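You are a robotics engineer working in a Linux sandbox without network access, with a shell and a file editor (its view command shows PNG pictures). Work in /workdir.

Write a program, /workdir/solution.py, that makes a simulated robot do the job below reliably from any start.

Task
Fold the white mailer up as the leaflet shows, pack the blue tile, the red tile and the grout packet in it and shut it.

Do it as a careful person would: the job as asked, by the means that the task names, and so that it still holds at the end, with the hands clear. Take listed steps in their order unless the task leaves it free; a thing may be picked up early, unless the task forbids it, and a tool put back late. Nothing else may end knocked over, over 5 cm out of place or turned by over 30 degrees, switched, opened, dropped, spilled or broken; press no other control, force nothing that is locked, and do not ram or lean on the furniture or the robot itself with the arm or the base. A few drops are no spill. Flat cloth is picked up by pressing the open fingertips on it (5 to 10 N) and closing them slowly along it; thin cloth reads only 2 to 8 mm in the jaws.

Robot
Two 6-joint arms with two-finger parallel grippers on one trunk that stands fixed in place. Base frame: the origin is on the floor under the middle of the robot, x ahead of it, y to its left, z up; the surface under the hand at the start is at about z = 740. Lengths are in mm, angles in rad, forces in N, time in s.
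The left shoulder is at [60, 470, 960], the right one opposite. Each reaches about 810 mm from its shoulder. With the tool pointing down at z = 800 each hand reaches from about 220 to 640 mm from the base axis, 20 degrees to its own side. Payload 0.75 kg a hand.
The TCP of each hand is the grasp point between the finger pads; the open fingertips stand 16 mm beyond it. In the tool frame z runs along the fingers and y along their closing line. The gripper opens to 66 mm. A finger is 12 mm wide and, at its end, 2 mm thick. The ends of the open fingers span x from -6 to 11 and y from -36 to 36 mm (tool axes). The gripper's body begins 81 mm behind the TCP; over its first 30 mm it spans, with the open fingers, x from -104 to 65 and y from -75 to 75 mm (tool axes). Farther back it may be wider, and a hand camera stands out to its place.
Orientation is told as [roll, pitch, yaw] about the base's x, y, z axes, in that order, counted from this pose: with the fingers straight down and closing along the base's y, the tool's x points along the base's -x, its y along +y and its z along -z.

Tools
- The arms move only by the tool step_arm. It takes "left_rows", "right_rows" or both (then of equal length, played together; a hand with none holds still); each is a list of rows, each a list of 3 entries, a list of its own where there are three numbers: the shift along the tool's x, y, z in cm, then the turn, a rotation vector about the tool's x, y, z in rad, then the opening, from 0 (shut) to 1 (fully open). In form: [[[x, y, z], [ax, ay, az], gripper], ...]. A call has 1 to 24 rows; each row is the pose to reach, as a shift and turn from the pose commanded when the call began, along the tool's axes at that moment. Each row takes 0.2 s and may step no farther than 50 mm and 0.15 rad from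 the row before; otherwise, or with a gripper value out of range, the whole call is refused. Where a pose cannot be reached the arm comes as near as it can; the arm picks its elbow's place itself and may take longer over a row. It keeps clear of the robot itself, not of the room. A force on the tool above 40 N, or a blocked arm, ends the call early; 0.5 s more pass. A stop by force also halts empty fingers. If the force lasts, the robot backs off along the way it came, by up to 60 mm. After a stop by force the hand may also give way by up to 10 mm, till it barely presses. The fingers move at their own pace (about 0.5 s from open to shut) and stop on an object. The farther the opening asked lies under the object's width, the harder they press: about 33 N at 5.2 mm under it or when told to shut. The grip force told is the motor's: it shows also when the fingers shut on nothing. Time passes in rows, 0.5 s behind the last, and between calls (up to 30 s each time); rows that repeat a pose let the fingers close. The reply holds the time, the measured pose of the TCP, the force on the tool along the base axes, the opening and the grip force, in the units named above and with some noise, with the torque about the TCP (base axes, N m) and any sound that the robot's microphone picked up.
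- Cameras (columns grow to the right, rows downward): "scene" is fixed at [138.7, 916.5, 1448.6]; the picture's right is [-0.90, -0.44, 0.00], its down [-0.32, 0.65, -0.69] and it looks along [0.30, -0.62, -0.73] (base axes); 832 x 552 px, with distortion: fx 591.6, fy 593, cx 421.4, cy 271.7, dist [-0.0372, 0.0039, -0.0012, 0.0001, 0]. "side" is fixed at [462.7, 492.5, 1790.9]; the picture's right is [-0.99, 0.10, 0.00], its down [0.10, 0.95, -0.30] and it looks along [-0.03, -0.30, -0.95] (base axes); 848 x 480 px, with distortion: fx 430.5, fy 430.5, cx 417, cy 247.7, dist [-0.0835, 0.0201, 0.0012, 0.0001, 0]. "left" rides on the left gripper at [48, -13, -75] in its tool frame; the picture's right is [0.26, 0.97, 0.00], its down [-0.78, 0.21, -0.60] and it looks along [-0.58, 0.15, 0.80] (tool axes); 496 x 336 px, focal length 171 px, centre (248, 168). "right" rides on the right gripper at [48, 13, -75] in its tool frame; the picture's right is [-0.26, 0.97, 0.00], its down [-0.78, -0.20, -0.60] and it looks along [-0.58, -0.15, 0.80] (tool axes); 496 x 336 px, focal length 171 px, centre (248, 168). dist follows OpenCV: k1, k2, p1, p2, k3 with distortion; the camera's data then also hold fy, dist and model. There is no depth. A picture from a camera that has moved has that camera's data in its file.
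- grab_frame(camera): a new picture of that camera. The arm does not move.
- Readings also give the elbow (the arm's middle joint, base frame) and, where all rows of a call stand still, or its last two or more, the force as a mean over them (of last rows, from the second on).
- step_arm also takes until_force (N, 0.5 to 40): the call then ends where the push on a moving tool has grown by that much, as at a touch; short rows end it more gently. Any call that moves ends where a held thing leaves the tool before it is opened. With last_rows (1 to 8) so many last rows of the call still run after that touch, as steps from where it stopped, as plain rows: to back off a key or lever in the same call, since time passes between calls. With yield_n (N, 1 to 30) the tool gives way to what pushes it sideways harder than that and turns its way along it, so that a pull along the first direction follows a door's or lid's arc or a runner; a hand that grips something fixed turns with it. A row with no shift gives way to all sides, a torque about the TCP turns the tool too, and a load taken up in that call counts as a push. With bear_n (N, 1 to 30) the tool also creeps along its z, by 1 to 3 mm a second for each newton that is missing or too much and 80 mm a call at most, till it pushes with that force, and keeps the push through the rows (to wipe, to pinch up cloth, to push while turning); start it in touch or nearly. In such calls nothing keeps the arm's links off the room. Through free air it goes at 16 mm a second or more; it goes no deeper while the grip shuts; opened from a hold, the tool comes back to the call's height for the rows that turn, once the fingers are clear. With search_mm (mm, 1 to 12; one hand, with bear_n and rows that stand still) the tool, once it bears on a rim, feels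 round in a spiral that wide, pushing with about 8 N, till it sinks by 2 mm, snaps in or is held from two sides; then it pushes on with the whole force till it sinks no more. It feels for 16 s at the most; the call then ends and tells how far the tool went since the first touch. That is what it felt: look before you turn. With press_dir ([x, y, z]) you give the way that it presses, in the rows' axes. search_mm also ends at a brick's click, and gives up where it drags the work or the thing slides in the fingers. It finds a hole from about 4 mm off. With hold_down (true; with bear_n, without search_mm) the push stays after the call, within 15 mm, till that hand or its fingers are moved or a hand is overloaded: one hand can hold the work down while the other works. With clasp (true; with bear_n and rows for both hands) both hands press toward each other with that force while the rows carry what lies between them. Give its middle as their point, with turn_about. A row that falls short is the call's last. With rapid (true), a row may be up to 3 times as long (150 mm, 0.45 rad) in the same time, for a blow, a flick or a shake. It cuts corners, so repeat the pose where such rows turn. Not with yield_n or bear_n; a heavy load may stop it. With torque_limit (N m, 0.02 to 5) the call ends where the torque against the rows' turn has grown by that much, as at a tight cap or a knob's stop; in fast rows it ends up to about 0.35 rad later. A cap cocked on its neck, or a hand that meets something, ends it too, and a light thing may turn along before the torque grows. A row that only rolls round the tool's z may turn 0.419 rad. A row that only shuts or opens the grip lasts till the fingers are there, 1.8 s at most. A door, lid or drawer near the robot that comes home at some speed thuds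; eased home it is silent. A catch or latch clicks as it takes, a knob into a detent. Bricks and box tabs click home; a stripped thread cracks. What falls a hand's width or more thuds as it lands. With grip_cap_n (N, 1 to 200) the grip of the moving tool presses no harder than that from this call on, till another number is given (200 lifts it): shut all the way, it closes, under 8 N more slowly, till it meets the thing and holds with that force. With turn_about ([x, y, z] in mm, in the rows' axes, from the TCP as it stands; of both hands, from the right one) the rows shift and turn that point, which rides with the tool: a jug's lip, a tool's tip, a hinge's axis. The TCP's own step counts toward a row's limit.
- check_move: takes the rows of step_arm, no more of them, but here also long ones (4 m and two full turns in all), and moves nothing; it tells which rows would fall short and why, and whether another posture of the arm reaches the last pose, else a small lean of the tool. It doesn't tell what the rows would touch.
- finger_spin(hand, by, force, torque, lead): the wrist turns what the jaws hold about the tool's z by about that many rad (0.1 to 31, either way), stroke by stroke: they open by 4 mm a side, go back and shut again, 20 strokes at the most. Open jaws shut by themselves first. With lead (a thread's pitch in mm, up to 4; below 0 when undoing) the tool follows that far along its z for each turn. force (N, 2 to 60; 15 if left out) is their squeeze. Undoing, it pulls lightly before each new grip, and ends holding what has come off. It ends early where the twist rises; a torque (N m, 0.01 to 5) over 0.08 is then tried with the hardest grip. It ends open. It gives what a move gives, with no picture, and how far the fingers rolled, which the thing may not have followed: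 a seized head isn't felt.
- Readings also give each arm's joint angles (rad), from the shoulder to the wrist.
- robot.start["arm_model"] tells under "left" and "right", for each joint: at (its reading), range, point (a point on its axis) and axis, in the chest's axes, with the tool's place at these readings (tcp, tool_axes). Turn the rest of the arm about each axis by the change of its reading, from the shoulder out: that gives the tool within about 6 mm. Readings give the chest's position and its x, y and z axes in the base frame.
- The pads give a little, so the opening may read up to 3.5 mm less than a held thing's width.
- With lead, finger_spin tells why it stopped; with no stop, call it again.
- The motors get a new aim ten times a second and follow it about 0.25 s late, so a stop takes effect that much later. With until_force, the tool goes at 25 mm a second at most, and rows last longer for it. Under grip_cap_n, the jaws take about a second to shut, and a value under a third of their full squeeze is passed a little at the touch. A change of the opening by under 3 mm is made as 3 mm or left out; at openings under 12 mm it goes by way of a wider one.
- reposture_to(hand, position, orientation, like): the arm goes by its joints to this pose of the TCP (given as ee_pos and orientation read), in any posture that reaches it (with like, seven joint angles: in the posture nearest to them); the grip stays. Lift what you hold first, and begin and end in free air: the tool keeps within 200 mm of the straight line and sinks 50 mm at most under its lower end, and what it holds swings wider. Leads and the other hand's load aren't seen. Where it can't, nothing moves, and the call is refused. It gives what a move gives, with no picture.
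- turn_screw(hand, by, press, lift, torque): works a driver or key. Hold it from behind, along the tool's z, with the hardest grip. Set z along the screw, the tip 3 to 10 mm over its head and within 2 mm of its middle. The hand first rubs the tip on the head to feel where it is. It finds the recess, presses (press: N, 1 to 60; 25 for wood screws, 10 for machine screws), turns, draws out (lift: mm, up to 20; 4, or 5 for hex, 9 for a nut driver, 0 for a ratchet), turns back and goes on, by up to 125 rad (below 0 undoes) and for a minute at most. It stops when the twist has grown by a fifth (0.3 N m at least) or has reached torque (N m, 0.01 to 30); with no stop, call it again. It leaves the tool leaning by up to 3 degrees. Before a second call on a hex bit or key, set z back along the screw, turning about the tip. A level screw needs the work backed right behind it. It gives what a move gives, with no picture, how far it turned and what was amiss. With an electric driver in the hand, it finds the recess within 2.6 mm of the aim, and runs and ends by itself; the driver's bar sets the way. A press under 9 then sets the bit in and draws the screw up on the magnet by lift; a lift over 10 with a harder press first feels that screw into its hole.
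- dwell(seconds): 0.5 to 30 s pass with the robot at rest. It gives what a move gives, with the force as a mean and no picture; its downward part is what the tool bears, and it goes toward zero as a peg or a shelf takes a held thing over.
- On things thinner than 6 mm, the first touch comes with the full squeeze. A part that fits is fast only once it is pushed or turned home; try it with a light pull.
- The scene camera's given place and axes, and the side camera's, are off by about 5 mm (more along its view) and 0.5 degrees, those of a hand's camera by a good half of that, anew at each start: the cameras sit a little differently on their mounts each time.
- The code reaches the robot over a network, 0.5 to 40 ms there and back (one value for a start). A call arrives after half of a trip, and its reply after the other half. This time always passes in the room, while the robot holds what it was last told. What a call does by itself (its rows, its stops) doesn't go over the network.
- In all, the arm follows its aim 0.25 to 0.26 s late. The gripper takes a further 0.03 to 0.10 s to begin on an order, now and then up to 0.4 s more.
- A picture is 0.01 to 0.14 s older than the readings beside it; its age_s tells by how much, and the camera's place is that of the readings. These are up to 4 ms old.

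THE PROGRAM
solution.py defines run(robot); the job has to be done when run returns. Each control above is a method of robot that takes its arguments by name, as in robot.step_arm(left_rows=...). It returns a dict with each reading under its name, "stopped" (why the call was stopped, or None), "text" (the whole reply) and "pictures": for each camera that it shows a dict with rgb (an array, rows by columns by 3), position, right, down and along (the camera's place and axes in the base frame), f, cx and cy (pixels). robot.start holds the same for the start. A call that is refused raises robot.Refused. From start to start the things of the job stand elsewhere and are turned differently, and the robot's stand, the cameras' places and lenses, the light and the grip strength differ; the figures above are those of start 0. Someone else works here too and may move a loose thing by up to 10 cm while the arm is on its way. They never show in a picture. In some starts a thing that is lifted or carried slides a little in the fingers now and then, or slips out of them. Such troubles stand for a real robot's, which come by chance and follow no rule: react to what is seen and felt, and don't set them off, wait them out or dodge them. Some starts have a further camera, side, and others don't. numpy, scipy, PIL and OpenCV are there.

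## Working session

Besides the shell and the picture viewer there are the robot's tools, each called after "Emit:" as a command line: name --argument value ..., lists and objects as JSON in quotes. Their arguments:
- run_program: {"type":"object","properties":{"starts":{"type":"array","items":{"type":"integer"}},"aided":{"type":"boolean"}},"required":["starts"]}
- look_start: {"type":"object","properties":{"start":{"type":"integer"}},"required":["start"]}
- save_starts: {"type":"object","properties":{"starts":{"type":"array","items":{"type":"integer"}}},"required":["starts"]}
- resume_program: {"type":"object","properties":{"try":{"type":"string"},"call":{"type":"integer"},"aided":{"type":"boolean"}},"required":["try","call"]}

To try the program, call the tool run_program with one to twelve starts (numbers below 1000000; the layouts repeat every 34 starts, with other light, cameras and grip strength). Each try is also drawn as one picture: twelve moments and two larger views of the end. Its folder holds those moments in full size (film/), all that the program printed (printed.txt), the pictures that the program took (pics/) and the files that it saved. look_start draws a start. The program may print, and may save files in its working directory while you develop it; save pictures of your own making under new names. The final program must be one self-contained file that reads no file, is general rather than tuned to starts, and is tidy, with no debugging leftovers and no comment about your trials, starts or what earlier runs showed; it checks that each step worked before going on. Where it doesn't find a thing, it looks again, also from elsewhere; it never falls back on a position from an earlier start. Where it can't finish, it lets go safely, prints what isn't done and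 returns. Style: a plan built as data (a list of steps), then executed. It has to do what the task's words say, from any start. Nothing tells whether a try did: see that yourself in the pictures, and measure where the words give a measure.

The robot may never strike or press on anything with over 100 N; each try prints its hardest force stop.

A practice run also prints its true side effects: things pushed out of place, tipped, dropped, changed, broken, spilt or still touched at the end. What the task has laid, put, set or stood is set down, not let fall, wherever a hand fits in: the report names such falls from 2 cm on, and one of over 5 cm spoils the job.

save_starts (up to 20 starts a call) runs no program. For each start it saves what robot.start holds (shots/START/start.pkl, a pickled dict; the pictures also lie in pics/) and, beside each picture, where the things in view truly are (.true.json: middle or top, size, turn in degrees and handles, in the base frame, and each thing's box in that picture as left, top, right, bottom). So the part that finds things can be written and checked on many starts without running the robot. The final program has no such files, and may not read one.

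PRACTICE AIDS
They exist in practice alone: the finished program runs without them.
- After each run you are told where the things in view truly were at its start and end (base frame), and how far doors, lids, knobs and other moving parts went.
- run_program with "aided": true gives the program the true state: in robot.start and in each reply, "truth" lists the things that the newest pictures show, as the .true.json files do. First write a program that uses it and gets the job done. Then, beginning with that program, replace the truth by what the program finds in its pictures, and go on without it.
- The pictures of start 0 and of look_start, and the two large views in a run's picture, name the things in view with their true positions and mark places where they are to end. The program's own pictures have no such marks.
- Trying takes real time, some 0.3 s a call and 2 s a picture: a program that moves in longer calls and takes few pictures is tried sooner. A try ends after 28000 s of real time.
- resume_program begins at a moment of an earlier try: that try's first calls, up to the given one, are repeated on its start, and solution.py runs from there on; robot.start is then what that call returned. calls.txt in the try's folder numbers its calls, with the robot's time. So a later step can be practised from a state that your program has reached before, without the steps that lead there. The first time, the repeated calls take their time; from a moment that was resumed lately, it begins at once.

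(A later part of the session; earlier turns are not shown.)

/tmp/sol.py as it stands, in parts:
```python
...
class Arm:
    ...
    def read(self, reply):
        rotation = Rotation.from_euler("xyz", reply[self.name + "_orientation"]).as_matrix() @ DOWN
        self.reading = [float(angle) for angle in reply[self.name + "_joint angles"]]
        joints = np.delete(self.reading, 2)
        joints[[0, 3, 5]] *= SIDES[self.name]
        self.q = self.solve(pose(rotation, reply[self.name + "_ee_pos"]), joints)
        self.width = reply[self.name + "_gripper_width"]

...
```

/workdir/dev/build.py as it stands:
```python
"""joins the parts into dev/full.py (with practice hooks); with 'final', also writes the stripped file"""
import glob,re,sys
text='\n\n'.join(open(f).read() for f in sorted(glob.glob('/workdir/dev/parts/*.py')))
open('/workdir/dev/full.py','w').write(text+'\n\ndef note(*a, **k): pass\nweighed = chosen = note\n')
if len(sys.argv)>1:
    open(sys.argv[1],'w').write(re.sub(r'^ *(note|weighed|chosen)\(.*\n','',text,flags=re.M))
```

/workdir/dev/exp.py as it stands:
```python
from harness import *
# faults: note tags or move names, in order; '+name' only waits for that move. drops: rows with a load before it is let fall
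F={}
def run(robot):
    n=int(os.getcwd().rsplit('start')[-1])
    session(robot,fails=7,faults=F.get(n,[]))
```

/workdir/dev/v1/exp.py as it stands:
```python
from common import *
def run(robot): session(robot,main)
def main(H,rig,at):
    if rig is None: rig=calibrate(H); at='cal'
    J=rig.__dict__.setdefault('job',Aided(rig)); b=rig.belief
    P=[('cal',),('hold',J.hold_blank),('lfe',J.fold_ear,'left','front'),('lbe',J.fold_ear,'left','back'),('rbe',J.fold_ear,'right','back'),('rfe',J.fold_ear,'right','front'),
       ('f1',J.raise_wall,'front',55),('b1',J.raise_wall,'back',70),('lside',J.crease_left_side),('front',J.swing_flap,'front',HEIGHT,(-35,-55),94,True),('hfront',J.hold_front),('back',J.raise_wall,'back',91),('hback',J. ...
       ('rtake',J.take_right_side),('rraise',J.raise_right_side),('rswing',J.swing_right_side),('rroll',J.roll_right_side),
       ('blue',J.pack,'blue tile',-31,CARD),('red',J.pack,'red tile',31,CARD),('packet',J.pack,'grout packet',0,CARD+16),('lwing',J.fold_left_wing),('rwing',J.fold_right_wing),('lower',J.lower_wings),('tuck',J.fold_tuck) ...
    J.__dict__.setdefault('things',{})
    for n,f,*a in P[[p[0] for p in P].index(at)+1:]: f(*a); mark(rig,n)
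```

Emit:
resume_program --try "103_start9022" --call 380 --aided true

```text
start 9022: the program ran to its end; ended at 643 s after 42 calls; force stops 0; side effects: none; picture: runs/104_start9022/film.png
truly, at the start (base frame, mm): white mailer middle [372.0, 329.0, 741.0], turned -92.0 degrees; blue tile middle [476.0, 3.0, 757.0], turned 140.0 degrees; white mailer inside top [376.0, 329.0, 742.0], turned -92.0 degrees; red tile middle [419.0, -60.0, 757.0], turned 140.0 degrees; grout packet middle [361.0, -123.0, 758.0], turned 135.0 degrees; white mailer left back ear middle [470.0, 447.0, 741.0], turned to 0.0 degrees (shut 90.0, open 0.0); white mailer back wall middle [468.0, 326.0, 741.0], turned to -0.0 degrees (shut 90.0, open 0.0); white mailer left outer wall middle [377.0, 459.0, 741.0], turned to -0.0 degrees (shut 90.0, open 0.0); white mailer left wall top middle [378.0, 495.0, 741.0], turned to 0.0 degrees (shut 90.0, open 0.0); white mailer left lid wing middle [566.0, 436.0, 741.0], turned to 0.0 degrees (shut 90.0, open 0.0); white mailer lid middle [561.0, 323.0, 741.0], turned to 0.0 degrees (shut 90.0, open 0.0); white mailer left inner wall middle [379.0, 531.0, 741.0], turned to 0.0 degrees (shut 90.0, open 0.0); white mailer left front ear middle [283.0, 453.0, 741.0], turned to -0.0 degrees (shut 90.0, open 0.0); white mailer front wall middle [278.0, 332.0, 741.0], turned to 0.0 degrees (shut 90.0, open 0.0); white mailer right back ear middle [462.0, 205.0, 741.0], turned to 0.0 degrees (shut 90.0, open 0.0); white mailer right outer wall middle [368.0, 199.0, 741.0], turned to 0.0 degrees (shut 90.0, open 0.0)
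truly, at the end (base frame, mm): white mailer middle [361.0, 263.0, 741.0], turned -93.0 degrees; blue tile middle [365.0, 293.0, 750.0], turned -2.0 degrees; white mailer inside top [365.0, 263.0, 742.0], turned -93.0 degrees; red tile middle [418.0, -60.0, 757.0], turned 140.0 degrees; grout packet middle [361.0, -123.0, 758.0], turned 135.0 degrees; white mailer left wall top middle [366.0, 357.0, 809.0], turned to 88.0 degrees (shut 90.0, open 0.0); white mailer left inner wall middle [365.0, 354.0, 776.0], turned to 92.3 degrees (shut 90.0, open 0.0); white mailer left outer wall middle [366.0, 359.0, 775.0], turned to 89.6 degrees (shut 90.0, open 0.0); white mailer back wall middle [423.0, 260.0, 775.0], turned to 88.8 degrees (shut 90.0, open 0.0); white mailer front wall middle [300.0, 266.0, 775.0], turned to 89.0 degrees (shut 90.0, open 0.0); white mailer left back ear middle [400.0, 355.0, 774.0], turned to 89.5 degrees (shut 90.0, open 0.0); white mailer lid middle [464.0, 258.0, 853.0], turned to -41.2 degrees (shut 90.0, open 0.0); white mailer right wall top middle [357.0, 169.0, 809.0], turned to 87.6 degrees (shut 90.0, open 0.0); white mailer left lid wing middle [470.0, 372.0, 854.0], turned to 0.3 degrees (shut 90.0, open 0.0); white mailer right inner wall middle [357.0, 172.0, 776.0], turned to 92.7 degrees (shut 90.0, open 0.0); white mailer right outer wall middle [357.0, 167.0, 775.0], turned to 89.6 degrees (shut 90.0, open 0.0)
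truly, parts that move: white mailer left back ear turns from 90 (shut) to 0 (open) degrees: 0 at the start, 0 to 143.7 on the way, 89.5 at the end; white mailer back wall turns from 90 (shut) to 0 (open) degrees: -0 at the start, -0.3 to 90.6 on the way, 88.8 at the end; white mailer left outer wall turns from 90 (shut) to 0 (open) degrees: -0 at the start, -0 to 109.4 on the way, 89.6 at the end; white mailer left wall top turns from 90 (shut) to 0 (open) degrees: 0 at the start, -0.2 to 103.2 on the way, 88 at the end; white mailer left lid wing turns from 90 (shut) to 0 (open) degrees: 0 at the start, 0 to 0.3 on the way, 0.3 at the end; white mailer lid turns from 90 (shut) to 0 (open) degrees: 0 at the start, -79.4 to 0.2 on the way, -41.2 at the end; white mailer left inner wall turns from 90 (shut) to 0 (open) degrees: 0 at the start, 0 to 110 on the way, 92.3 at the end; white mailer left front ear turns from 90 (shut) to 0 (open) degrees: -0 at the start, -0 to 144.9 on the way, 89.5 at the end
```

```bash
cd /workdir; cut -c1-150 $(ls -d runs/*_start9022 | tail -1)/log.txt | grep -v " look " | head -70
```

```text
380 resumed 103_start9022 slide_mailer 0.4
384 sight 1.05 blue 475 6 749 -40 | err -1 3 0 yaw 0 tilt 0
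384 sight 1.28 red  419 -57 749 -40 | err -0 3 0 yaw -0 tilt 0
384 sight 1.32 grou 357 -119 749 -50 | err -4 4 0 yaw -5 tilt 0
388 shoved L [267 130  61] miss [ 1.2 -0.4  0.9] g 0.0 F [ 1  1 -7] | B=89 L=-41 F=89 rbe=90 ro=90 rfe=90 rr=88 ri=93 x=361 y=263 yaw=-93
392 sight 1.17 blue 456 -16 749 -40 | err 0 3 0 yaw 2 tilt 0
396 sight 1.17 blue 456 -16 749 -41 | err -0 3 0 yaw 1 tilt 0
396 sight 1.26 red  418 -58 749 -40 | err 0 2 0 yaw -0 tilt 0
396 sight 1.31 grou 358 -119 749 -50 | err -3 4 0 yaw -5 tilt 0
401 shoved R [258 101  63] miss [-0.2  0.1 -1.4] g 0.0 F [-3  3 -6] | lbe=90 lo=90 lr=88 li=92 lfe=90
406 sight 1.07 blue 407 26 749 -39 | err -1 3 0 yaw 1 tilt 0
408 sight 1.05 blue 406 26 749 -40 | err -2 3 0 yaw -0 tilt 0
410 gripped L [237  57  10] miss [ 1.3 -0.1  2.2] g 49.4 F [-6 -5  3] | 
417 held 0.99 [-1.  0.] blue 363 296 830 -3 | err -4 3 -2 yaw -1 tilt 1
419 down L [-31   3   4] miss [0.3 0.6 0.5] g 49.4 F [1 1 3] | 
422 sight 1.05 blue 362 296 742 -2 | err -3 3 -0 yaw -0 tilt 0
  File " call:93 < work_through:2678 < once:135 < run:2699 < crowd:6 PicklingError("Can't pickle <class 'full.Job'>: it's not the same object as full.
```

```bash
cd /workdir/dev; cp exp_plain.py exp.py; python3 build.py /tmp/sol.py; python3 lint.py; awk 'length>120' /tmp/sol.py | head; grep -n "note(\|weighed(\|chosen(\|truth\|open(" /tmp/sol.py | head; timeout 200 python3 dry.py "(5,26)" | tail -3; python3 build.py /workdir/solution.py; cp /workdir/solution.py solution_105.py; cp -r parts parts_105; python3 -c "import ast;ast.parse(open('/workdir/solution.py').read())"; wc -l /workdir/solution.py
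```

```text
unused def run 2651
5 t=788 (13s) 
26 t=802 (15s) !shove [ -2. -65.] !shove [ 2. 65.]
2659 /workdir/solution.py
```

Emit:
run_program --starts '[8024,8025,8026,8027,8028,8029,8030,8031,8032,8033,8034,8035]'

```text
start 8024: the program ran to its end; ended at 912 s after 545 calls; force stops 0; side effects: none; picture: runs/105_start8024/film.png
truly, at the start (base frame, mm): white mailer middle [351.0, 358.0, 741.0], turned -59.0 degrees; blue tile middle [375.0, 4.0, 757.0], turned -146.0 degrees; white mailer inside top [354.0, 360.0, 742.0], turned -59.0 degrees; red tile middle [421.0, -68.0, 757.0], turned -146.0 degrees; grout packet middle [466.0, -140.0, 758.0], turned -151.0 degrees; white mailer front wall middle [270.0, 309.0, 741.0], turned to 0.0 degrees (shut 90.0, open 0.0); white mailer right front ear middle [333.0, 206.0, 741.0], turned to -0.0 degrees (shut 90.0, open 0.0); white mailer left front ear middle [208.0, 413.0, 741.0], turned to -0.0 degrees (shut 90.0, open 0.0); white mailer right outer wall middle [418.0, 247.0, 741.0], turned to 0.0 degrees (shut 90.0, open 0.0); sample board middle [421.0, -68.0, 744.0], turned -148.0 degrees; white mailer left outer wall middle [283.0, 469.0, 741.0], turned to -0.0 degrees (shut 90.0, open 0.0); white mailer back wall middle [432.0, 407.0, 741.0], turned to -0.0 degrees (shut 90.0, open 0.0); white mailer right wall top middle [437.0, 216.0, 741.0], turned to 0.0 degrees (shut 90.0, open 0.0); white mailer left wall top middle [264.0, 500.0, 741.0], turned to 0.0 degrees (shut 90.0, open 0.0); white mailer right back ear middle [493.0, 303.0, 741.0], turned to 0.0 degrees (shut 90.0, open 0.0); white mailer left back ear middle [368.0, 510.0, 741.0], turned to 0.0 degrees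 (shut 90.0, open 0.0)
truly, at the end (base frame, mm): white mailer left wall top middle [355.0, 365.0, 809.0], turned to 89.1 degrees (shut 90.0, open 0.0); white mailer left lid wing middle [354.0, 359.0, 781.0], turned to 89.2 degrees (shut 90.0, open 0.0); white mailer left inner wall middle [355.0, 362.0, 776.0], turned to 90.3 degrees (shut 90.0, open 0.0); white mailer lid middle [358.0, 271.0, 807.0], turned to 90.8 degrees (shut 90.0, open 0.0); white mailer front wall middle [297.0, 269.0, 775.0], turned to 89.2 degrees (shut 90.0, open 0.0); white mailer tuck flap middle [299.0, 269.0, 774.0], turned to 88.8 degrees (shut 90.0, open 0.0); white mailer back wall middle [418.0, 273.0, 775.0], turned to 91.1 degrees (shut 90.0, open 0.0); sample board middle [438.0, -96.0, 744.0], turned -148.0 degrees; white mailer right wall top middle [362.0, 177.0, 809.0], turned to 87.2 degrees (shut 90.0, open 0.0); white mailer right lid wing middle [361.0, 183.0, 781.0], turned to 89.0 degrees (shut 90.0, open 0.0); white mailer right inner wall middle [362.0, 180.0, 776.0], turned to 92.3 degrees (shut 90.0, open 0.0); white mailer right outer wall middle [362.0, 175.0, 775.0], turned to 89.6 degrees (shut 90.0, open 0.0)
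truly, parts that move: white mailer front wall turns from 90 (shut) to 0 (open) degrees: 0 at the start, -0.1 to 91.7 on the way, 89.2 at the end; white mailer right front ear turns from 90 (shut) to 0 (open) degrees: -0 at the start, -0 to 145.4 on the way, 89.5 at the end; white mailer left front ear turns from 90 (shut) to 0 (open) degrees: -0 at the start, -0 to 144.5 on the way, 89.6 at the end; white mailer right outer wall turns from 90 (shut) to 0 (open) degrees: 0 at the start, -2.4 to 90.3 on the way, 89.6 at the end; white mailer left outer wall turns from 90 (shut) to 0 (open) degrees: -0 at the start, -0 to 116.1 on the way, 89.6 at the end; white mailer back wall turns from 90 (shut) to 0 (open) degrees: -0 at the start, -0.1 to 91.4 on the way, 91.1 at the end; white mailer right wall top turns from 90 (shut) to 0 (open) degrees: 0 at the start, -0.2 to 100.8 on the way, 87.2 at the end; white mailer left wall top turns from 90 (shut) to 0 (open) degrees: 0 at the start, -0.3 to 103.3 on the way, 89.1 at the end

start 8025: the program ran to its end; ended at 858 s after 525 calls; force stops 0; side effects: none; picture: runs/105_start8025/film.png
truly, at the start (base frame, mm): white mailer middle [390.0, 321.0, 741.0], turned -90.0 degrees; blue tile middle [459.0, 6.0, 757.0], turned -127.0 degrees; white mailer inside top [394.0, 321.0, 742.0], turned -90.0 degrees; red tile middle [525.0, -48.0, 757.0], turned -127.0 degrees; grout packet middle [591.0, -101.0, 758.0], turned -132.0 degrees; white mailer front wall middle [296.0, 321.0, 741.0], turned to 0.0 degrees (shut 90.0, open 0.0); white mailer back wall middle [485.0, 321.0, 741.0], turned to -0.0 degrees (shut 90.0, open 0.0); white mailer left outer wall middle [391.0, 451.0, 741.0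], turned to -0.0 degrees (shut 90.0, open 0.0); white mailer left front ear middle [298.0, 442.0, 741.0], turned to -0.0 degrees (shut 90.0, open 0.0); white mailer right outer wall middle [390.0, 191.0, 741.0], turned to 0.0 degrees (shut 90.0, open 0.0); white mailer right front ear middle [296.0, 201.0, 741.0], turned to -0.0 degrees (shut 90.0, open 0.0); white mailer left wall top middle [391.0, 487.0, 741.0], turned to 0.0 degrees (shut 90.0, open 0.0); white mailer left back ear middle [484.0, 441.0, 741.0], turned to 0.0 degrees (shut 90.0, open 0.0); white mailer right back ear middle [483.0, 200.0, 741.0], turned to 0.0 degrees (shut 90.0, open 0.0); white mailer right wall top middle [390.0, 155.0, 741.0], turned to 0.0 degrees (shut 90.0, open 0.0); white mailer left inner wall middle [391.0, 523.0, 741.0], turned to 0.0 degrees (shut 90.0, open 0.0)
truly, at the end (base frame, mm): white mailer left wall top middle [349.0, 363.0, 809.0], turned to 88.8 degrees (shut 90.0, open 0.0); white mailer left outer wall middle [349.0, 365.0, 775.0], turned to 89.6 degrees (shut 90.0, open 0.0); white mailer left lid wing middle [348.0, 357.0, 781.0], turned to 88.4 degrees (shut 90.0, open 0.0); white mailer left inner wall middle [349.0, 361.0, 776.0], turned to 91.3 degrees (shut 90.0, open 0.0); white mailer lid middle [351.0, 269.0, 807.0], turned to 90.8 degrees (shut 90.0, open 0.0); white mailer front wall middle [290.0, 268.0, 775.0], turned to 89.2 degrees (shut 90.0, open 0.0); white mailer tuck flap middle [292.0, 268.0, 774.0], turned to 88.8 degrees (shut 90.0, open 0.0); white mailer back wall middle [411.0, 271.0, 775.0], turned to 91.1 degrees (shut 90.0, open 0.0); white mailer right wall top middle [354.0, 176.0, 809.0], turned to 87.3 degrees (shut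 90.0, open 0.0); white mailer right lid wing middle [353.0, 181.0, 781.0], turned to 88.5 degrees (shut 90.0, open 0.0); white mailer right inner wall middle [354.0, 178.0, 776.0], turned to 92.7 degrees (shut 90.0, open 0.0); white mailer right outer wall middle [354.0, 173.0, 775.0], turned to 89.6 degrees (shut 90.0, open 0.0); sample board middle [525.0, -48.0, 744.0], turned -129.0 degrees
truly, parts that move: white mailer front wall turns from 90 (shut) to 0 (open) degrees: 0 at the start, -0.5 to 91.7 on the way, 89.2 at the end; white mailer back wall turns from 90 (shut) to 0 (open) degrees: -0 at the start, -0.1 to 91.1 on the way, 91.1 at the end; white mailer left outer wall turns from 90 (shut) to 0 (open) degrees: -0 at the start, -0 to 102.6 on the way, 89.6 at the end; white mailer left front ear turns from 90 (shut) to 0 (open) degrees: -0 at the start, -0 to 144.8 on the way, 89.6 at the end; white mailer right outer wall turns from 90 (shut) to 0 (open) degrees: 0 at the start, -3.3 to 90.3 on the way, 89.6 at the end; white mailer right front ear turns from 90 (shut) to 0 (open) degrees: -0 at the start, -0 to 145 on the way, 89.5 at the end; white mailer left wall top turns from 90 (shut) to 0 (open) degrees: 0 at the start, -0.5 to 102.2 on the way, 88.8 at the end; white mailer left back ear turns from 90 (shut) to 0 (open) degrees: 0 at the start, 0 to 143.4 on the way, 89.5 at the end

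start 8026: the program ran to its end; ended at 843 s after 517 calls; force stops 0; side effects: none; picture: runs/105_start8026/film.png
truly, at the start (base frame, mm): white mailer middle [321.0, 255.0, 741.0], turned -92.0 degrees; blue tile middle [444.0, -240.0, 757.0], turned -1.0 degrees; white mailer inside top [325.0, 255.0, 742.0], turned -92.0 degrees; red tile middle [449.0, -155.0, 757.0], turned -1.0 degrees; grout packet middle [454.0, -70.0, 758.0], turned -7.0 degrees; white mailer back wall middle [416.0, 252.0, 741.0], turned to -0.0 degrees (shut 90.0, open 0.0); white mailer right back ear middle [410.0, 131.0, 741.0], turned to 0.0 degrees (shut 90.0, open 0.0); white mailer right outer wall middle [317.0, 125.0, 741.0], turned to 0.0 degrees (shut 90.0, open 0.0); white mailer right wall top middle [315.0, 89.0, 741.0], turned to 0.0 degrees (shut 90.0, open 0.0); sample board middle [449.0, -155.0, 744.0], turned -4.0 degrees; white mailer right inner wall middle [314.0, 53.0, 741.0], turned to 0.0 degrees (shut 90.0, open 0.0); white mailer lid middle [510.0, 249.0, 741.0], turned to 0.0 degrees (shut 90.0, open 0.0); white mailer front wall middle [226.0, 258.0, 741.0], turned to 0.0 degrees (shut 90.0, open 0.0); white mailer right lid wing middle [507.0, 135.0, 741.0], turned to 0.0 degrees (shut 90.0, open 0.0); white mailer right front ear middle [223.0, 138.0, 741.0], turned to -0.0 degrees (shut 90.0, open 0.0); white mailer left back ear middle [418.0, 373.0, 741.0], turned to 0.0 degrees (shut 90.0, open 0.0)
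truly, at the end (base frame, mm): white mailer left wall top middle [375.0, 370.0, 809.0], turned to 88.2 degrees (shut 90.0, open 0.0); white mailer left outer wall middle [375.0, 372.0, 775.0], turned to 89.6 degrees (shut 90.0, open 0.0); white mailer left lid wing middle [374.0, 364.0, 781.0], turned to 88.7 degrees (shut 90.0, open 0.0); white mailer left inner wall middle [375.0, 367.0, 776.0], turned to 91.6 degrees (shut 90.0, open 0.0); white mailer lid middle [371.0, 276.0, 807.0], turned to 90.8 degrees (shut 90.0, open 0.0); sample board middle [449.0, -155.0, 744.0], turned -3.0 degrees; white mailer front wall middle [310.0, 278.0, 775.0], turned to 89.2 degrees (shut 90.0, open 0.0); white mailer tuck flap middle [312.0, 278.0, 774.0], turned to 88.8 degrees (shut 90.0, open 0.0); white mailer back wall middle [432.0, 274.0, 775.0], turned to 91.1 degrees (shut 90.0, open 0.0); white mailer right wall top middle [368.0, 182.0, 809.0], turned to 88.3 degrees (shut 90.0, open 0.0); white mailer right outer wall middle [368.0, 180.0, 775.0], turned to 89.6 degrees (shut 90.0, open 0.0)
truly, parts that move: white mailer back wall turns from 90 (shut) to 0 (open) degrees: -0 at the start, -0 to 91.7 on the way, 91.1 at the end; white mailer right back ear turns from 90 (shut) to 0 (open) degrees: 0 at the start, 0 to 143.6 on the way, 89.5 at the end; white mailer right outer wall turns from 90 (shut) to 0 (open) degrees: 0 at the start, -2.6 to 90.3 on the way, 89.6 at the end; white mailer right wall top turns from 90 (shut) to 0 (open) degrees: 0 at the start, -0.3 to 103.5 on the way, 88.3 at the end; white mailer right inner wall turns from 90 (shut) to 0 (open) degrees: 0 at the start, 0 to 107.3 on the way, 91.8 at the end; white mailer lid turns from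 90 (shut) to 0 (open) degrees: 0 at the start, -77.2 to 90.9 on the way, 90.8 at the end; white mailer front wall turns from 90 (shut) to 0 (open) degrees: 0 at the start, -0.2 to 91.7 on the way, 89.2 at the end; white mailer right lid wing turns from 90 (shut) to 0 (open) degrees: 0 at the start, 0 to 91.6 on the way, 88.5 at the end

start 8027: the program ran to its end; ended at 882 s after 525 calls; force stops 0; side effects: none; picture: runs/105_start8027/film.png
truly, at the start (base frame, mm): white mailer middle [294.0, 215.0, 741.0], turned -119.0 degrees; blue tile middle [532.0, -102.0, 757.0], turned 156.0 degrees; white mailer inside top [297.0, 213.0, 742.0], turned -119.0 degrees; red tile middle [494.0, -178.0, 757.0], turned 156.0 degrees; grout packet middle [456.0, -255.0, 758.0], turned 151.0 degrees; white mailer left back ear middle [433.0, 276.0, 741.0], turned to 0.0 degrees (shut 90.0, open 0.0); white mailer back wall middle [377.0, 169.0, 741.0], turned to -0.0 degrees (shut 90.0, open 0.0); white mailer left lid wing middle [515.0, 223.0, 741.0], turned to 0.0 degrees (shut 90.0, open 0.0); white mailer lid middle [459.0, 124.0, 741.0], turned to 0.0 degrees (shut 90.0, open 0.0); white mailer left outer wall middle [356.0, 329.0, 741.0], turned to -0.0 degrees (shut 90.0, open 0.0); white mailer left wall top middle [373.0, 361.0, 741.0], turned to 0.0 degrees (shut 90.0, open 0.0); white mailer left inner wall middle [390.0, 392.0, 741.0], turned to 0.0 degrees (shut 90.0, open 0.0); white mailer tuck flap middle [539.0, 81.0, 741.0], turned to -0.0 degrees (shut 90.0, open 0.0); white mailer right back ear middle [318.0, 64.0, 741.0], turned to 0.0 degrees (shut 90.0, open 0.0); white mailer right lid wing middle [406.0, 24.0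, 741.0], turned to 0.0 degrees (shut 90.0, open 0.0); white mailer left front ear middle [269.0, 366.0, 741.0], turned to -0.0 degrees (shut 90.0, open 0.0)
truly, at the end (base frame, mm): white mailer left wall top middle [358.0, 358.0, 809.0], turned to 88.3 degrees (shut 90.0, open 0.0); white mailer left outer wall middle [358.0, 360.0, 775.0], turned to 89.6 degrees (shut 90.0, open 0.0); white mailer left lid wing middle [357.0, 352.0, 781.0], turned to 88.5 degrees (shut 90.0, open 0.0); white mailer left inner wall middle [358.0, 355.0, 776.0], turned to 91.8 degrees (shut 90.0, open 0.0); white mailer lid middle [360.0, 264.0, 807.0], turned to 90.8 degrees (shut 90.0, open 0.0); sample board middle [494.0, -178.0, 744.0], turned 154.0 degrees; white mailer front wall middle [299.0, 263.0, 775.0], turned to 89.2 degrees (shut 90.0, open 0.0); white mailer tuck flap middle [301.0, 263.0, 774.0], turned to 88.8 degrees (shut 90.0, open 0.0); white mailer back wall middle [420.0, 266.0, 775.0], turned to 91.1 degrees (shut 90.0, open 0.0); white mailer right wall top middle [363.0, 171.0, 809.0], turned to 88.2 degrees (shut 90.0, open 0.0); white mailer right lid wing middle [362.0, 176.0, 781.0], turned to 88.5 degrees (shut 90.0, open 0.0); white mailer right inner wall middle [363.0, 173.0, 776.0], turned to 91.9 degrees (shut 90.0, open 0.0); white mailer right outer wall middle [363.0, 168.0, 775.0], turned to 89.6 degrees (shut 90.0, open 0.0)
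truly, parts that move: white mailer left back ear turns from 90 (shut) to 0 (open) degrees: 0 at the start, 0 to 144 on the way, 89.6 at the end; white mailer back wall turns from 90 (shut) to 0 (open) degrees: -0 at the start, -0 to 91.7 on the way, 91.1 at the end; white mailer left lid wing turns from 90 (shut) to 0 (open) degrees: 0 at the start, 0 to 91.8 on the way, 88.5 at the end; white mailer lid turns from 90 (shut) to 0 (open) degrees: 0 at the start, -78.5 to 90.9 on the way, 90.8 at the end; white mailer left outer wall turns from 90 (shut) to 0 (open) degrees: -0 at the start, -0 to 115.4 on the way, 89.6 at the end; white mailer left wall top turns from 90 (shut) to 0 (open) degrees: 0 at the start, -0.5 to 100.5 on the way, 88.3 at the end; white mailer left inner wall turns from 90 (shut) to 0 (open) degrees: 0 at the start, 0 to 106.6 on the way, 91.8 at the end; white mailer tuck flap turns from 90 (shut) to 0 (open) degrees: -0 at the start, -0 to 114.7 on the way, 88.8 at the end

start 8028: the program ran to its end; ended at 896 s after 538 calls; force stops 0; side effects: none; picture: runs/105_start8028/film.png
truly, at the start (base frame, mm): white mailer middle [347.0, 235.0, 741.0], turned -98.0 degrees; blue tile middle [442.0, -256.0, 757.0], turned 15.0 degrees; white mailer inside top [351.0, 235.0, 742.0], turned -98.0 degrees; red tile middle [423.0, -173.0, 757.0], turned 15.0 degrees; grout packet middle [404.0, -91.0, 758.0], turned 10.0 degrees; white mailer back wall middle [441.0, 221.0, 741.0], turned to -0.0 degrees (shut 90.0, open 0.0); white mailer right outer wall middle [328.0, 107.0, 741.0], turned to 0.0 degrees (shut 90.0, open 0.0); white mailer right back ear middle [421.0, 102.0, 741.0], turned to 0.0 degrees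 (shut 90.0, open 0.0); white mailer front wall middle [253.0, 249.0, 741.0], turned to 0.0 degrees (shut 90.0, open 0.0); white mailer right wall top middle [322.0, 71.0, 741.0], turned to 0.0 degrees (shut 90.0, open 0.0); white mailer right front ear middle [237.0, 130.0, 741.0], turned to -0.0 degrees (shut 90.0, open 0.0); white mailer left outer wall middle [366.0, 364.0, 741.0], turned to -0.0 degrees (shut 90.0, open 0.0); white mailer left back ear middle [457.0, 341.0, 741.0], turned to 0.0 degrees (shut 90.0, open 0.0); white mailer lid middle [534.0, 207.0, 741.0], turned to 0.0 degrees (shut 90.0, open 0.0); white mailer right inner wall middle [317.0, 35.0, 741.0], turned to 0.0 degrees (shut 90.0, open 0.0); sample board middle [423.0, -173.0, 744.0], turned 13.0 degrees
truly, at the end (base frame, mm): white mailer left wall top middle [353.0, 359.0, 809.0], turned to 87.9 degrees (shut 90.0, open 0.0); white mailer left outer wall middle [353.0, 361.0, 775.0], turned to 89.6 degrees (shut 90.0, open 0.0); white mailer left lid wing middle [353.0, 353.0, 781.0], turned to 88.4 degrees (shut 90.0, open 0.0); white mailer left inner wall middle [353.0, 356.0, 776.0], turned to 92.2 degrees (shut 90.0, open 0.0); sample board middle [423.0, -173.0, 744.0], turned 13.0 degrees; white mailer lid middle [355.0, 265.0, 807.0], turned to 90.8 degrees (shut 90.0, open 0.0); white mailer front wall middle [293.0, 264.0, 775.0], turned to 89.2 degrees (shut 90.0, open 0.0); white mailer tuck flap middle [295.0, 264.0, 774.0], turned to 88.8 degrees (shut 90.0, open 0.0); white mailer back wall middle [415.0, 266.0, 775.0], turned to 91.1 degrees (shut 90.0, open 0.0); white mailer right wall top middle [356.0, 171.0, 809.0], turned to 87.5 degrees (shut 90.0, open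 0.0); white mailer right lid wing middle [355.0, 177.0, 781.0], turned to 88.5 degrees (shut 90.0, open 0.0); white mailer right inner wall middle [356.0, 174.0, 776.0], turned to 92.5 degrees (shut 90.0, open 0.0); white mailer right outer wall middle [356.0, 169.0, 775.0], turned to 89.6 degrees (shut 90.0, open 0.0)
truly, parts that move: white mailer back wall turns from 90 (shut) to 0 (open) degrees: -0 at the start, -0.2 to 91.1 on the way, 91.1 at the end; white mailer right outer wall turns from 90 (shut) to 0 (open) degrees: 0 at the start, -1.6 to 90.3 on the way, 89.6 at the end; white mailer right back ear turns from 90 (shut) to 0 (open) degrees: 0 at the start, 0 to 143.2 on the way, 89.5 at the end; white mailer front wall turns from 90 (shut) to 0 (open) degrees: 0 at the start, -0.3 to 91.7 on the way, 89.2 at the end; white mailer right wall top turns from 90 (shut) to 0 (open) degrees: 0 at the start, -0.2 to 102.4 on the way, 87.5 at the end; white mailer right front ear turns from 90 (shut) to 0 (open) degrees: -0 at the start, -0 to 144.5 on the way, 89.5 at the end; white mailer left outer wall turns from 90 (shut) to 0 (open) degrees: -0 at the start, -0 to 102.2 on the way, 89.6 at the end; white mailer left back ear turns from 90 (shut) to 0 (open) degrees: 0 at the start, 0 to 145.2 on the way, 89.6 at the end

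start 8029: the program ran to its end; ended at 954 s after 584 calls; force stops 0; side effects: none; picture: runs/105_start8029/film.png
truly, at the start (base frame, mm): white mailer middle [388.0, 224.0, 741.0], turned -92.0 degrees; blue tile middle [483.0, -228.0, 757.0], turned -29.0 degrees; white mailer inside top [392.0, 223.0, 742.0], turned -92.0 degrees; red tile middle [528.0, -156.0, 757.0], turned -29.0 degrees; grout packet middle [572.0, -83.0, 758.0], turned -34.0 degrees; white mailer right front ear middle [290.0, 106.0, 741.0], turned to -0.0 degrees (shut 90.0, open 0.0); white mailer front wall middle [293.0, 227.0, 741.0], turned to 0.0 degrees (shut 90.0, open 0.0); white mailer right outer wall middle [383.0, 94.0, 741.0], turned to 0.0 degrees (shut 90.0, open 0.0); white mailer right wall top middle [381.0, 57.0, 741.0], turned to 0.0 degrees (shut 90.0, open 0.0); white mailer right inner wall middle [380.0, 22.0, 741.0], turned to 0.0 degrees (shut 90.0, open 0.0); white mailer right back ear middle [476.0, 100.0, 741.0], turned to 0.0 degrees (shut 90.0, open 0.0); white mailer back wall middle [483.0, 220.0, 741.0], turned to -0.0 degrees (shut 90.0, open 0.0); white mailer left front ear middle [299.0, 348.0, 741.0], turned to -0.0 degrees (shut 90.0, open 0.0); white mailer left outer wall middle [392.0, 354.0, 741.0], turned to -0.0 degrees (shut 90.0, open 0.0); white mailer left wall top middle [394.0, 390.0, 741.0], turned to 0.0 degrees (shut 90.0, open 0.0); white mailer left back ear middle [485.0, 341.0, 741.0], turned to 0.0 degrees (shut 90.0, open 0.0)
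truly, at the end (base frame, mm): white mailer left wall top middle [361.0, 360.0, 809.0], turned to 88.2 degrees (shut 90.0, open 0.0); white mailer left outer wall middle [361.0, 363.0, 775.0], turned to 89.6 degrees (shut 90.0, open 0.0); white mailer left lid wing middle [360.0, 355.0, 781.0], turned to 88.4 degrees (shut 90.0, open 0.0); white mailer left inner wall middle [361.0, 358.0, 776.0], turned to 91.9 degrees (shut 90.0, open 0.0); white mailer lid middle [359.0, 267.0, 807.0], turned to 90.8 degrees (shut 90.0, open 0.0); white mailer front wall middle [298.0, 267.0, 775.0], turned to 89.2 degrees (shut 90.0, open 0.0); white mailer tuck flap middle [300.0, 267.0, 774.0], turned to 88.8 degrees (shut 90.0, open 0.0); white mailer back wall middle [420.0, 266.0, 775.0], turned to 91.1 degrees (shut 90.0, open 0.0); sample board middle [528.0, -156.0, 744.0], turned -31.0 degrees; white mailer right wall top middle [358.0, 173.0, 809.0], turned to 87.6 degrees (shut 90.0, open 0.0); white mailer right inner wall middle [358.0, 175.0, 776.0], turned to 92.2 degrees (shut 90.0, open 0.0)
truly, parts that move: white mailer right front ear turns from 90 (shut) to 0 (open) degrees: -0 at the start, -0 to 145 on the way, 89.6 at the end; white mailer front wall turns from 90 (shut) to 0 (open) degrees: 0 at the start, -0.4 to 91.7 on the way, 89.2 at the end; white mailer right outer wall turns from 90 (shut) to 0 (open) degrees: 0 at the start, -2.7 to 90.3 on the way, 89.6 at the end; white mailer right wall top turns from 90 (shut) to 0 (open) degrees: 0 at the start, -0.3 to 100.9 on the way, 87.6 at the end; white mailer right inner wall turns from 90 (shut) to 0 (open) degrees: 0 at the start, 0 to 104.4 on the way, 92.2 at the end; white mailer right back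 ear turns from 90 (shut) to 0 (open) degrees: 0 at the start, 0 to 143.6 on the way, 89.5 at the end; white mailer back wall turns from 90 (shut) to 0 (open) degrees: -0 at the start, -0.1 to 91.1 on the way, 91.1 at the end; white mailer left front ear turns from 90 (shut) to 0 (open) degrees: -0 at the start, -0 to 145 on the way, 89.6 at the end
Could not pack the blue tile: stopped in row 1 (left hand): the held thing left the tool; the commanded pose is now the measured one
Could not pack the grout packet: stopped in row 4 (right hand): the held thing left the tool; the commanded pose is now the measured one

start 8030: the program ran to its end; ended at 892 s after 528 calls; force stops 0; side effects: none; picture: runs/105_start8030/film.png
truly, at the start (base frame, mm): white mailer middle [352.0, 398.0, 741.0], turned -99.0 degrees; blue tile middle [483.0, -64.0, 757.0], turned -35.0 degrees; white mailer inside top [356.0, 398.0, 742.0], turned -99.0 degrees; red tile middle [534.0, 4.0, 757.0], turned -35.0 degrees; grout packet middle [584.0, 72.0, 758.0], turned -40.0 degrees; white mailer back wall middle [446.0, 383.0, 741.0], turned to -0.0 degrees (shut 90.0, open 0.0); white mailer left outer wall middle [374.0, 526.0, 741.0], turned to -0.0 degrees (shut 90.0, open 0.0); white mailer front wall middle [259.0, 414.0, 741.0], turned to 0.0 degrees (shut 90.0, open 0.0); white mailer left back ear middle [464.0, 502.0, 741.0], turned to 0.0 degrees (shut 90.0, open 0.0); white mailer left wall top middle [380.0, 562.0, 741.0], turned to 0.0 degrees (shut 90.0, open 0.0); white mailer left front ear middle [280.0, 533.0, 741.0], turned to -0.0 degrees (shut 90.0, open 0.0); white mailer right outer wall middle [331.0, 270.0, 741.0], turned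 to 0.0 degrees (shut 90.0, open 0.0); white mailer right back ear middle [425.0, 264.0, 741.0], turned to 0.0 degrees (shut 90.0, open 0.0); white mailer left inner wall middle [386.0, 598.0, 741.0], turned to 0.0 degrees (shut 90.0, open 0.0); white mailer lid middle [539.0, 367.0, 741.0], turned to 0.0 degrees (shut 90.0, open 0.0); white mailer right front ear middle [240.0, 295.0, 741.0], turned to -0.0 degrees (shut 90.0, open 0.0)
truly, at the end (base frame, mm): white mailer left wall top middle [360.0, 365.0, 809.0], turned to 88.4 degrees (shut 90.0, open 0.0); white mailer left outer wall middle [360.0, 368.0, 775.0], turned to 89.6 degrees (shut 90.0, open 0.0); white mailer left lid wing middle [360.0, 360.0, 781.0], turned to 88.4 degrees (shut 90.0, open 0.0); white mailer left inner wall middle [360.0, 363.0, 776.0], turned to 91.7 degrees (shut 90.0, open 0.0); white mailer lid middle [360.0, 272.0, 807.0], turned to 90.9 degrees (shut 90.0, open 0.0); white mailer front wall middle [299.0, 272.0, 775.0], turned to 89.2 degrees (shut 90.0, open 0.0); white mailer tuck flap middle [301.0, 272.0, 774.0], turned to 88.8 degrees (shut 90.0, open 0.0); white mailer back wall middle [421.0, 272.0, 775.0], turned to 91.1 degrees (shut 90.0, open 0.0); white mailer right wall top middle [360.0, 178.0, 809.0], turned to 87.5 degrees (shut 90.0, open 0.0); white mailer right lid wing middle [360.0, 184.0, 781.0], turned to 89.0 degrees (shut 90.0, open 0.0); white mailer right outer wall middle [360.0, 176.0, 775.0], turned to 89.6 degrees (shut 90.0, open 0.0); sample board middle [562.0, -18.0, 744.0], turned -37.0 degrees
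truly, parts that move: white mailer back wall turns from 90 (shut) to 0 (open) degrees: -0 at the start, -0.1 to 91.7 on the way, 91.1 at the end; white mailer left outer wall turns from 90 (shut) to 0 (open) degrees: -0 at the start, -0 to 110.7 on the way, 89.6 at the end; white mailer front wall turns from 90 (shut) to 0 (open) degrees: 0 at the start, -0.8 to 91.7 on the way, 89.2 at the end; white mailer left back ear turns from 90 (shut) to 0 (open) degrees: 0 at the start, 0 to 144.5 on the way, 89.5 at the end; white mailer left wall top turns from 90 (shut) to 0 (open) degrees: 0 at the start, -0.5 to 103.3 on the way, 88.4 at the end; white mailer left front ear turns from 90 (shut) to 0 (open) degrees: -0 at the start, -0 to 145.5 on the way, 89.6 at the end; white mailer right outer wall turns from 90 (shut) to 0 (open) degrees: 0 at the start, -2.8 to 90.3 on the way, 89.6 at the end; white mailer right back ear turns from 90 (shut) to 0 (open) degrees: 0 at the start, 0 to 143.8 on the way, 89.5 at the end

start 8031: the program ran to its end; ended at 861 s after 527 calls; force stops 0; side effects: none; picture: runs/105_start8031/film.png
truly, at the start (base frame, mm): white mailer middle [353.0, 249.0, 741.0], turned -73.0 degrees; blue tile middle [385.0, -144.0, 757.0], turned -102.0 degrees; white mailer inside top [357.0, 250.0, 742.0], turned -73.0 degrees; red tile middle [467.0, -164.0, 757.0], turned -102.0 degrees; grout packet middle [550.0, -185.0, 758.0], turned -107.0 degrees; white mailer front wall middle [263.0, 221.0, 741.0], turned to 0.0 degrees (shut 90.0, open 0.0); white mailer back wall middle [444.0, 277.0, 741.0], turned to -0.0 degrees (shut 90.0, open 0.0); white mailer right outer wall middle [391.0, 124.0, 741.0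], turned to 0.0 degrees (shut 90.0, open 0.0); white mailer left outer wall middle [315.0, 373.0, 741.0], turned to -0.0 degrees (shut 90.0, open 0.0); white mailer right front ear middle [299.0, 106.0, 741.0], turned to -0.0 degrees (shut 90.0, open 0.0); white mailer left front ear middle [228.0, 336.0, 741.0], turned to -0.0 degrees (shut 90.0, open 0.0); white mailer right back ear middle [478.0, 161.0, 741.0], turned to 0.0 degrees (shut 90.0, open 0.0); white mailer right wall top middle [402.0, 90.0, 741.0], turned to 0.0 degrees (shut 90.0, open 0.0); white mailer left back ear middle [407.0, 392.0, 741.0], turned to 0.0 degrees (shut 90.0, open 0.0); white mailer left wall top middle [304.0, 408.0, 741.0], turned to 0.0 degrees (shut 90.0, open 0.0); white mailer right inner wall middle [413.0, 56.0, 741.0], turned to 0.0 degrees (shut 90.0, open 0.0)
truly, at the end (base frame, mm): white mailer left wall top middle [360.0, 361.0, 809.0], turned to 88.2 degrees (shut 90.0, open 0.0); white mailer left outer wall middle [360.0, 363.0, 775.0], turned to 89.6 degrees (shut 90.0, open 0.0); white mailer left lid wing middle [360.0, 355.0, 781.0], turned to 89.2 degrees (shut 90.0, open 0.0); white mailer left inner wall middle [360.0, 358.0, 776.0], turned to 91.2 degrees (shut 90.0, open 0.0); white mailer lid middle [361.0, 267.0, 807.0], turned to 90.8 degrees (shut 90.0, open 0.0); sample board middle [467.0, -164.0, 744.0], turned -104.0 degrees; white mailer front wall middle [300.0, 266.0, 775.0], turned to 89.2 degrees (shut 90.0, open 0.0); white mailer tuck flap middle [302.0, 266.0, 774.0], turned to 88.8 degrees (shut 90.0, open 0.0); white mailer back wall middle [422.0, 268.0, 775.0], turned to 91.1 degrees (shut 90.0, open 0.0); white mailer right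 wall top middle [363.0, 173.0, 809.0], turned to 88.2 degrees (shut 90.0, open 0.0); white mailer right lid wing middle [362.0, 179.0, 781.0], turned to 89.0 degrees (shut 90.0, open 0.0); white mailer right inner wall middle [363.0, 176.0, 776.0], turned to 91.3 degrees (shut 90.0, open 0.0); white mailer right outer wall middle [363.0, 171.0, 775.0], turned to 89.6 degrees (shut 90.0, open 0.0)
truly, parts that move: white mailer front wall turns from 90 (shut) to 0 (open) degrees: 0 at the start, 0 to 91.7 on the way, 89.2 at the end; white mailer back wall turns from 90 (shut) to 0 (open) degrees: -0 at the start, -0 to 91.1 on the way, 91.1 at the end; white mailer right outer wall turns from 90 (shut) to 0 (open) degrees: 0 at the start, -1.9 to 90.3 on the way, 89.6 at the end; white mailer left outer wall turns from 90 (shut) to 0 (open) degrees: -0 at the start, -0 to 109.5 on the way, 89.6 at the end; white mailer right front ear turns from 90 (shut) to 0 (open) degrees: -0 at the start, -0 to 144.4 on the way, 89.5 at the end; white mailer left front ear turns from 90 (shut) to 0 (open) degrees: -0 at the start, -0 to 144.5 on the way, 89.6 at the end; white mailer right back ear turns from 90 (shut) to 0 (open) degrees: 0 at the start, 0 to 142.7 on the way, 89.5 at the end; white mailer right wall top turns from 90 (shut) to 0 (open) degrees: 0 at the start, -0.3 to 103 on the way, 88.2 at the end

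start 8032: the program ran to its end; ended at 904 s after 542 calls; force stops 0; side effects: none; picture: runs/105_start8032/film.png
truly, at the start (base frame, mm): white mailer middle [386.0, 381.0, 741.0], turned -102.0 degrees; blue tile middle [535.0, 88.0, 757.0], turned 175.0 degrees; white mailer inside top [390.0, 381.0, 742.0], turned -102.0 degrees; red tile middle [524.0, 4.0, 757.0], turned 175.0 degrees; grout packet middle [514.0, -80.0, 758.0], turned 170.0 degrees; white mailer right outer wall middle [360.0, 254.0, 741.0], turned to 0.0 degrees (shut 90.0, open 0.0); white mailer front wall middle [293.0, 400.0, 741.0], turned to 0.0 degrees (shut 90.0, open 0.0); white mailer right front ear middle [270.0, 282.0, 741.0], turned to -0.0 degrees (shut 90.0, open 0.0); white mailer right wall top middle [352.0, 218.0, 741.0], turned to 0.0 degrees (shut 90.0, open 0.0); white mailer right back ear middle [453.0, 244.0, 741.0], turned to 0.0 degrees (shut 90.0, open 0.0); white mailer back wall middle [479.0, 362.0, 741.0], turned to -0.0 degrees (shut 90.0, open 0.0); white mailer right inner wall middle [345.0, 183.0, 741.0], turned to 0.0 degrees (shut 90.0, open 0.0); white mailer left outer wall middle [412.0, 509.0, 741.0], turned to -0.0 degrees (shut 90.0, open 0.0); white mailer left front ear middle [318.0, 518.0, 741.0], turned to -0.0 degrees (shut 90.0, open 0.0); white mailer right lid wing middle [549.0, 232.0, 741.0], turned to 0.0 degrees (shut 90.0, open 0.0); white mailer lid middle [571.0, 343.0, 741.0], turned to 0.0 degrees (shut 90.0, open 0.0)
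truly, at the end (base frame, mm): white mailer left wall top middle [357.0, 362.0, 809.0], turned to 87.9 degrees (shut 90.0, open 0.0); white mailer left outer wall middle [357.0, 365.0, 775.0], turned to 89.6 degrees (shut 90.0, open 0.0); white mailer left lid wing middle [357.0, 357.0, 781.0], turned to 88.4 degrees (shut 90.0, open 0.0); white mailer left inner wall middle [357.0, 360.0, 776.0], turned to 92.2 degrees (shut 90.0, open 0.0); white mailer lid middle [360.0, 269.0, 807.0], turned to 90.8 degrees (shut 90.0, open 0.0); white mailer front wall middle [299.0, 267.0, 775.0], turned to 89.2 degrees (shut 90.0, open 0.0); white mailer tuck flap middle [301.0, 267.0, 774.0], turned to 88.8 degrees (shut 90.0, open 0.0); white mailer back wall middle [420.0, 271.0, 775.0], turned to 91.1 degrees (shut 90.0, open 0.0); white mailer right wall top middle [363.0, 175.0, 809.0], turned to 88.1 degrees (shut 90.0, open 0.0); white mailer right lid wing middle [362.0, 181.0, 781.0], turned to 88.6 degrees (shut 90.0, open 0.0); white mailer right outer wall middle [363.0, 173.0, 775.0], turned to 89.6 degrees (shut 90.0, open 0.0); sample board middle [522.0, -23.0, 744.0], turned 174.0 degrees
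truly, parts that move: white mailer right outer wall turns from 90 (shut) to 0 (open) degrees: 0 at the start, -1.3 to 90.3 on the way, 89.6 at the end; white mailer front wall turns from 90 (shut) to 0 (open) degrees: 0 at the start, -0.4 to 91.7 on the way, 89.2 at the end; white mailer right front ear turns from 90 (shut) to 0 (open) degrees: -0 at the start, -0 to 144.1 on the way, 89.5 at the end; white mailer right wall top turns from 90 (shut) to 0 (open) degrees: 0 at the start, -0.3 to 102.4 on the way, 88.1 at the end; white mailer right back ear turns from 90 (shut) to 0 (open) degrees: 0 at the start, 0 to 143 on the way, 89.5 at the end; white mailer back wall turns from 90 (shut) to 0 (open) degrees: -0 at the start, -0.1 to 91.1 on the way, 91.1 at the end; white mailer right inner wall turns from 90 (shut) to 0 (open) degrees: 0 at the start, 0 to 105.3 on the way, 91.8 at the end; white mailer left outer wall turns from 90 (shut) to 0 (open) degrees: -0 at the start, -0 to 110.2 on the way, 89.6 at the end

start 8033: the program ran to its end; ended at 892 s after 543 calls; force stops 0; side effects: none; picture: runs/105_start8033/film.png
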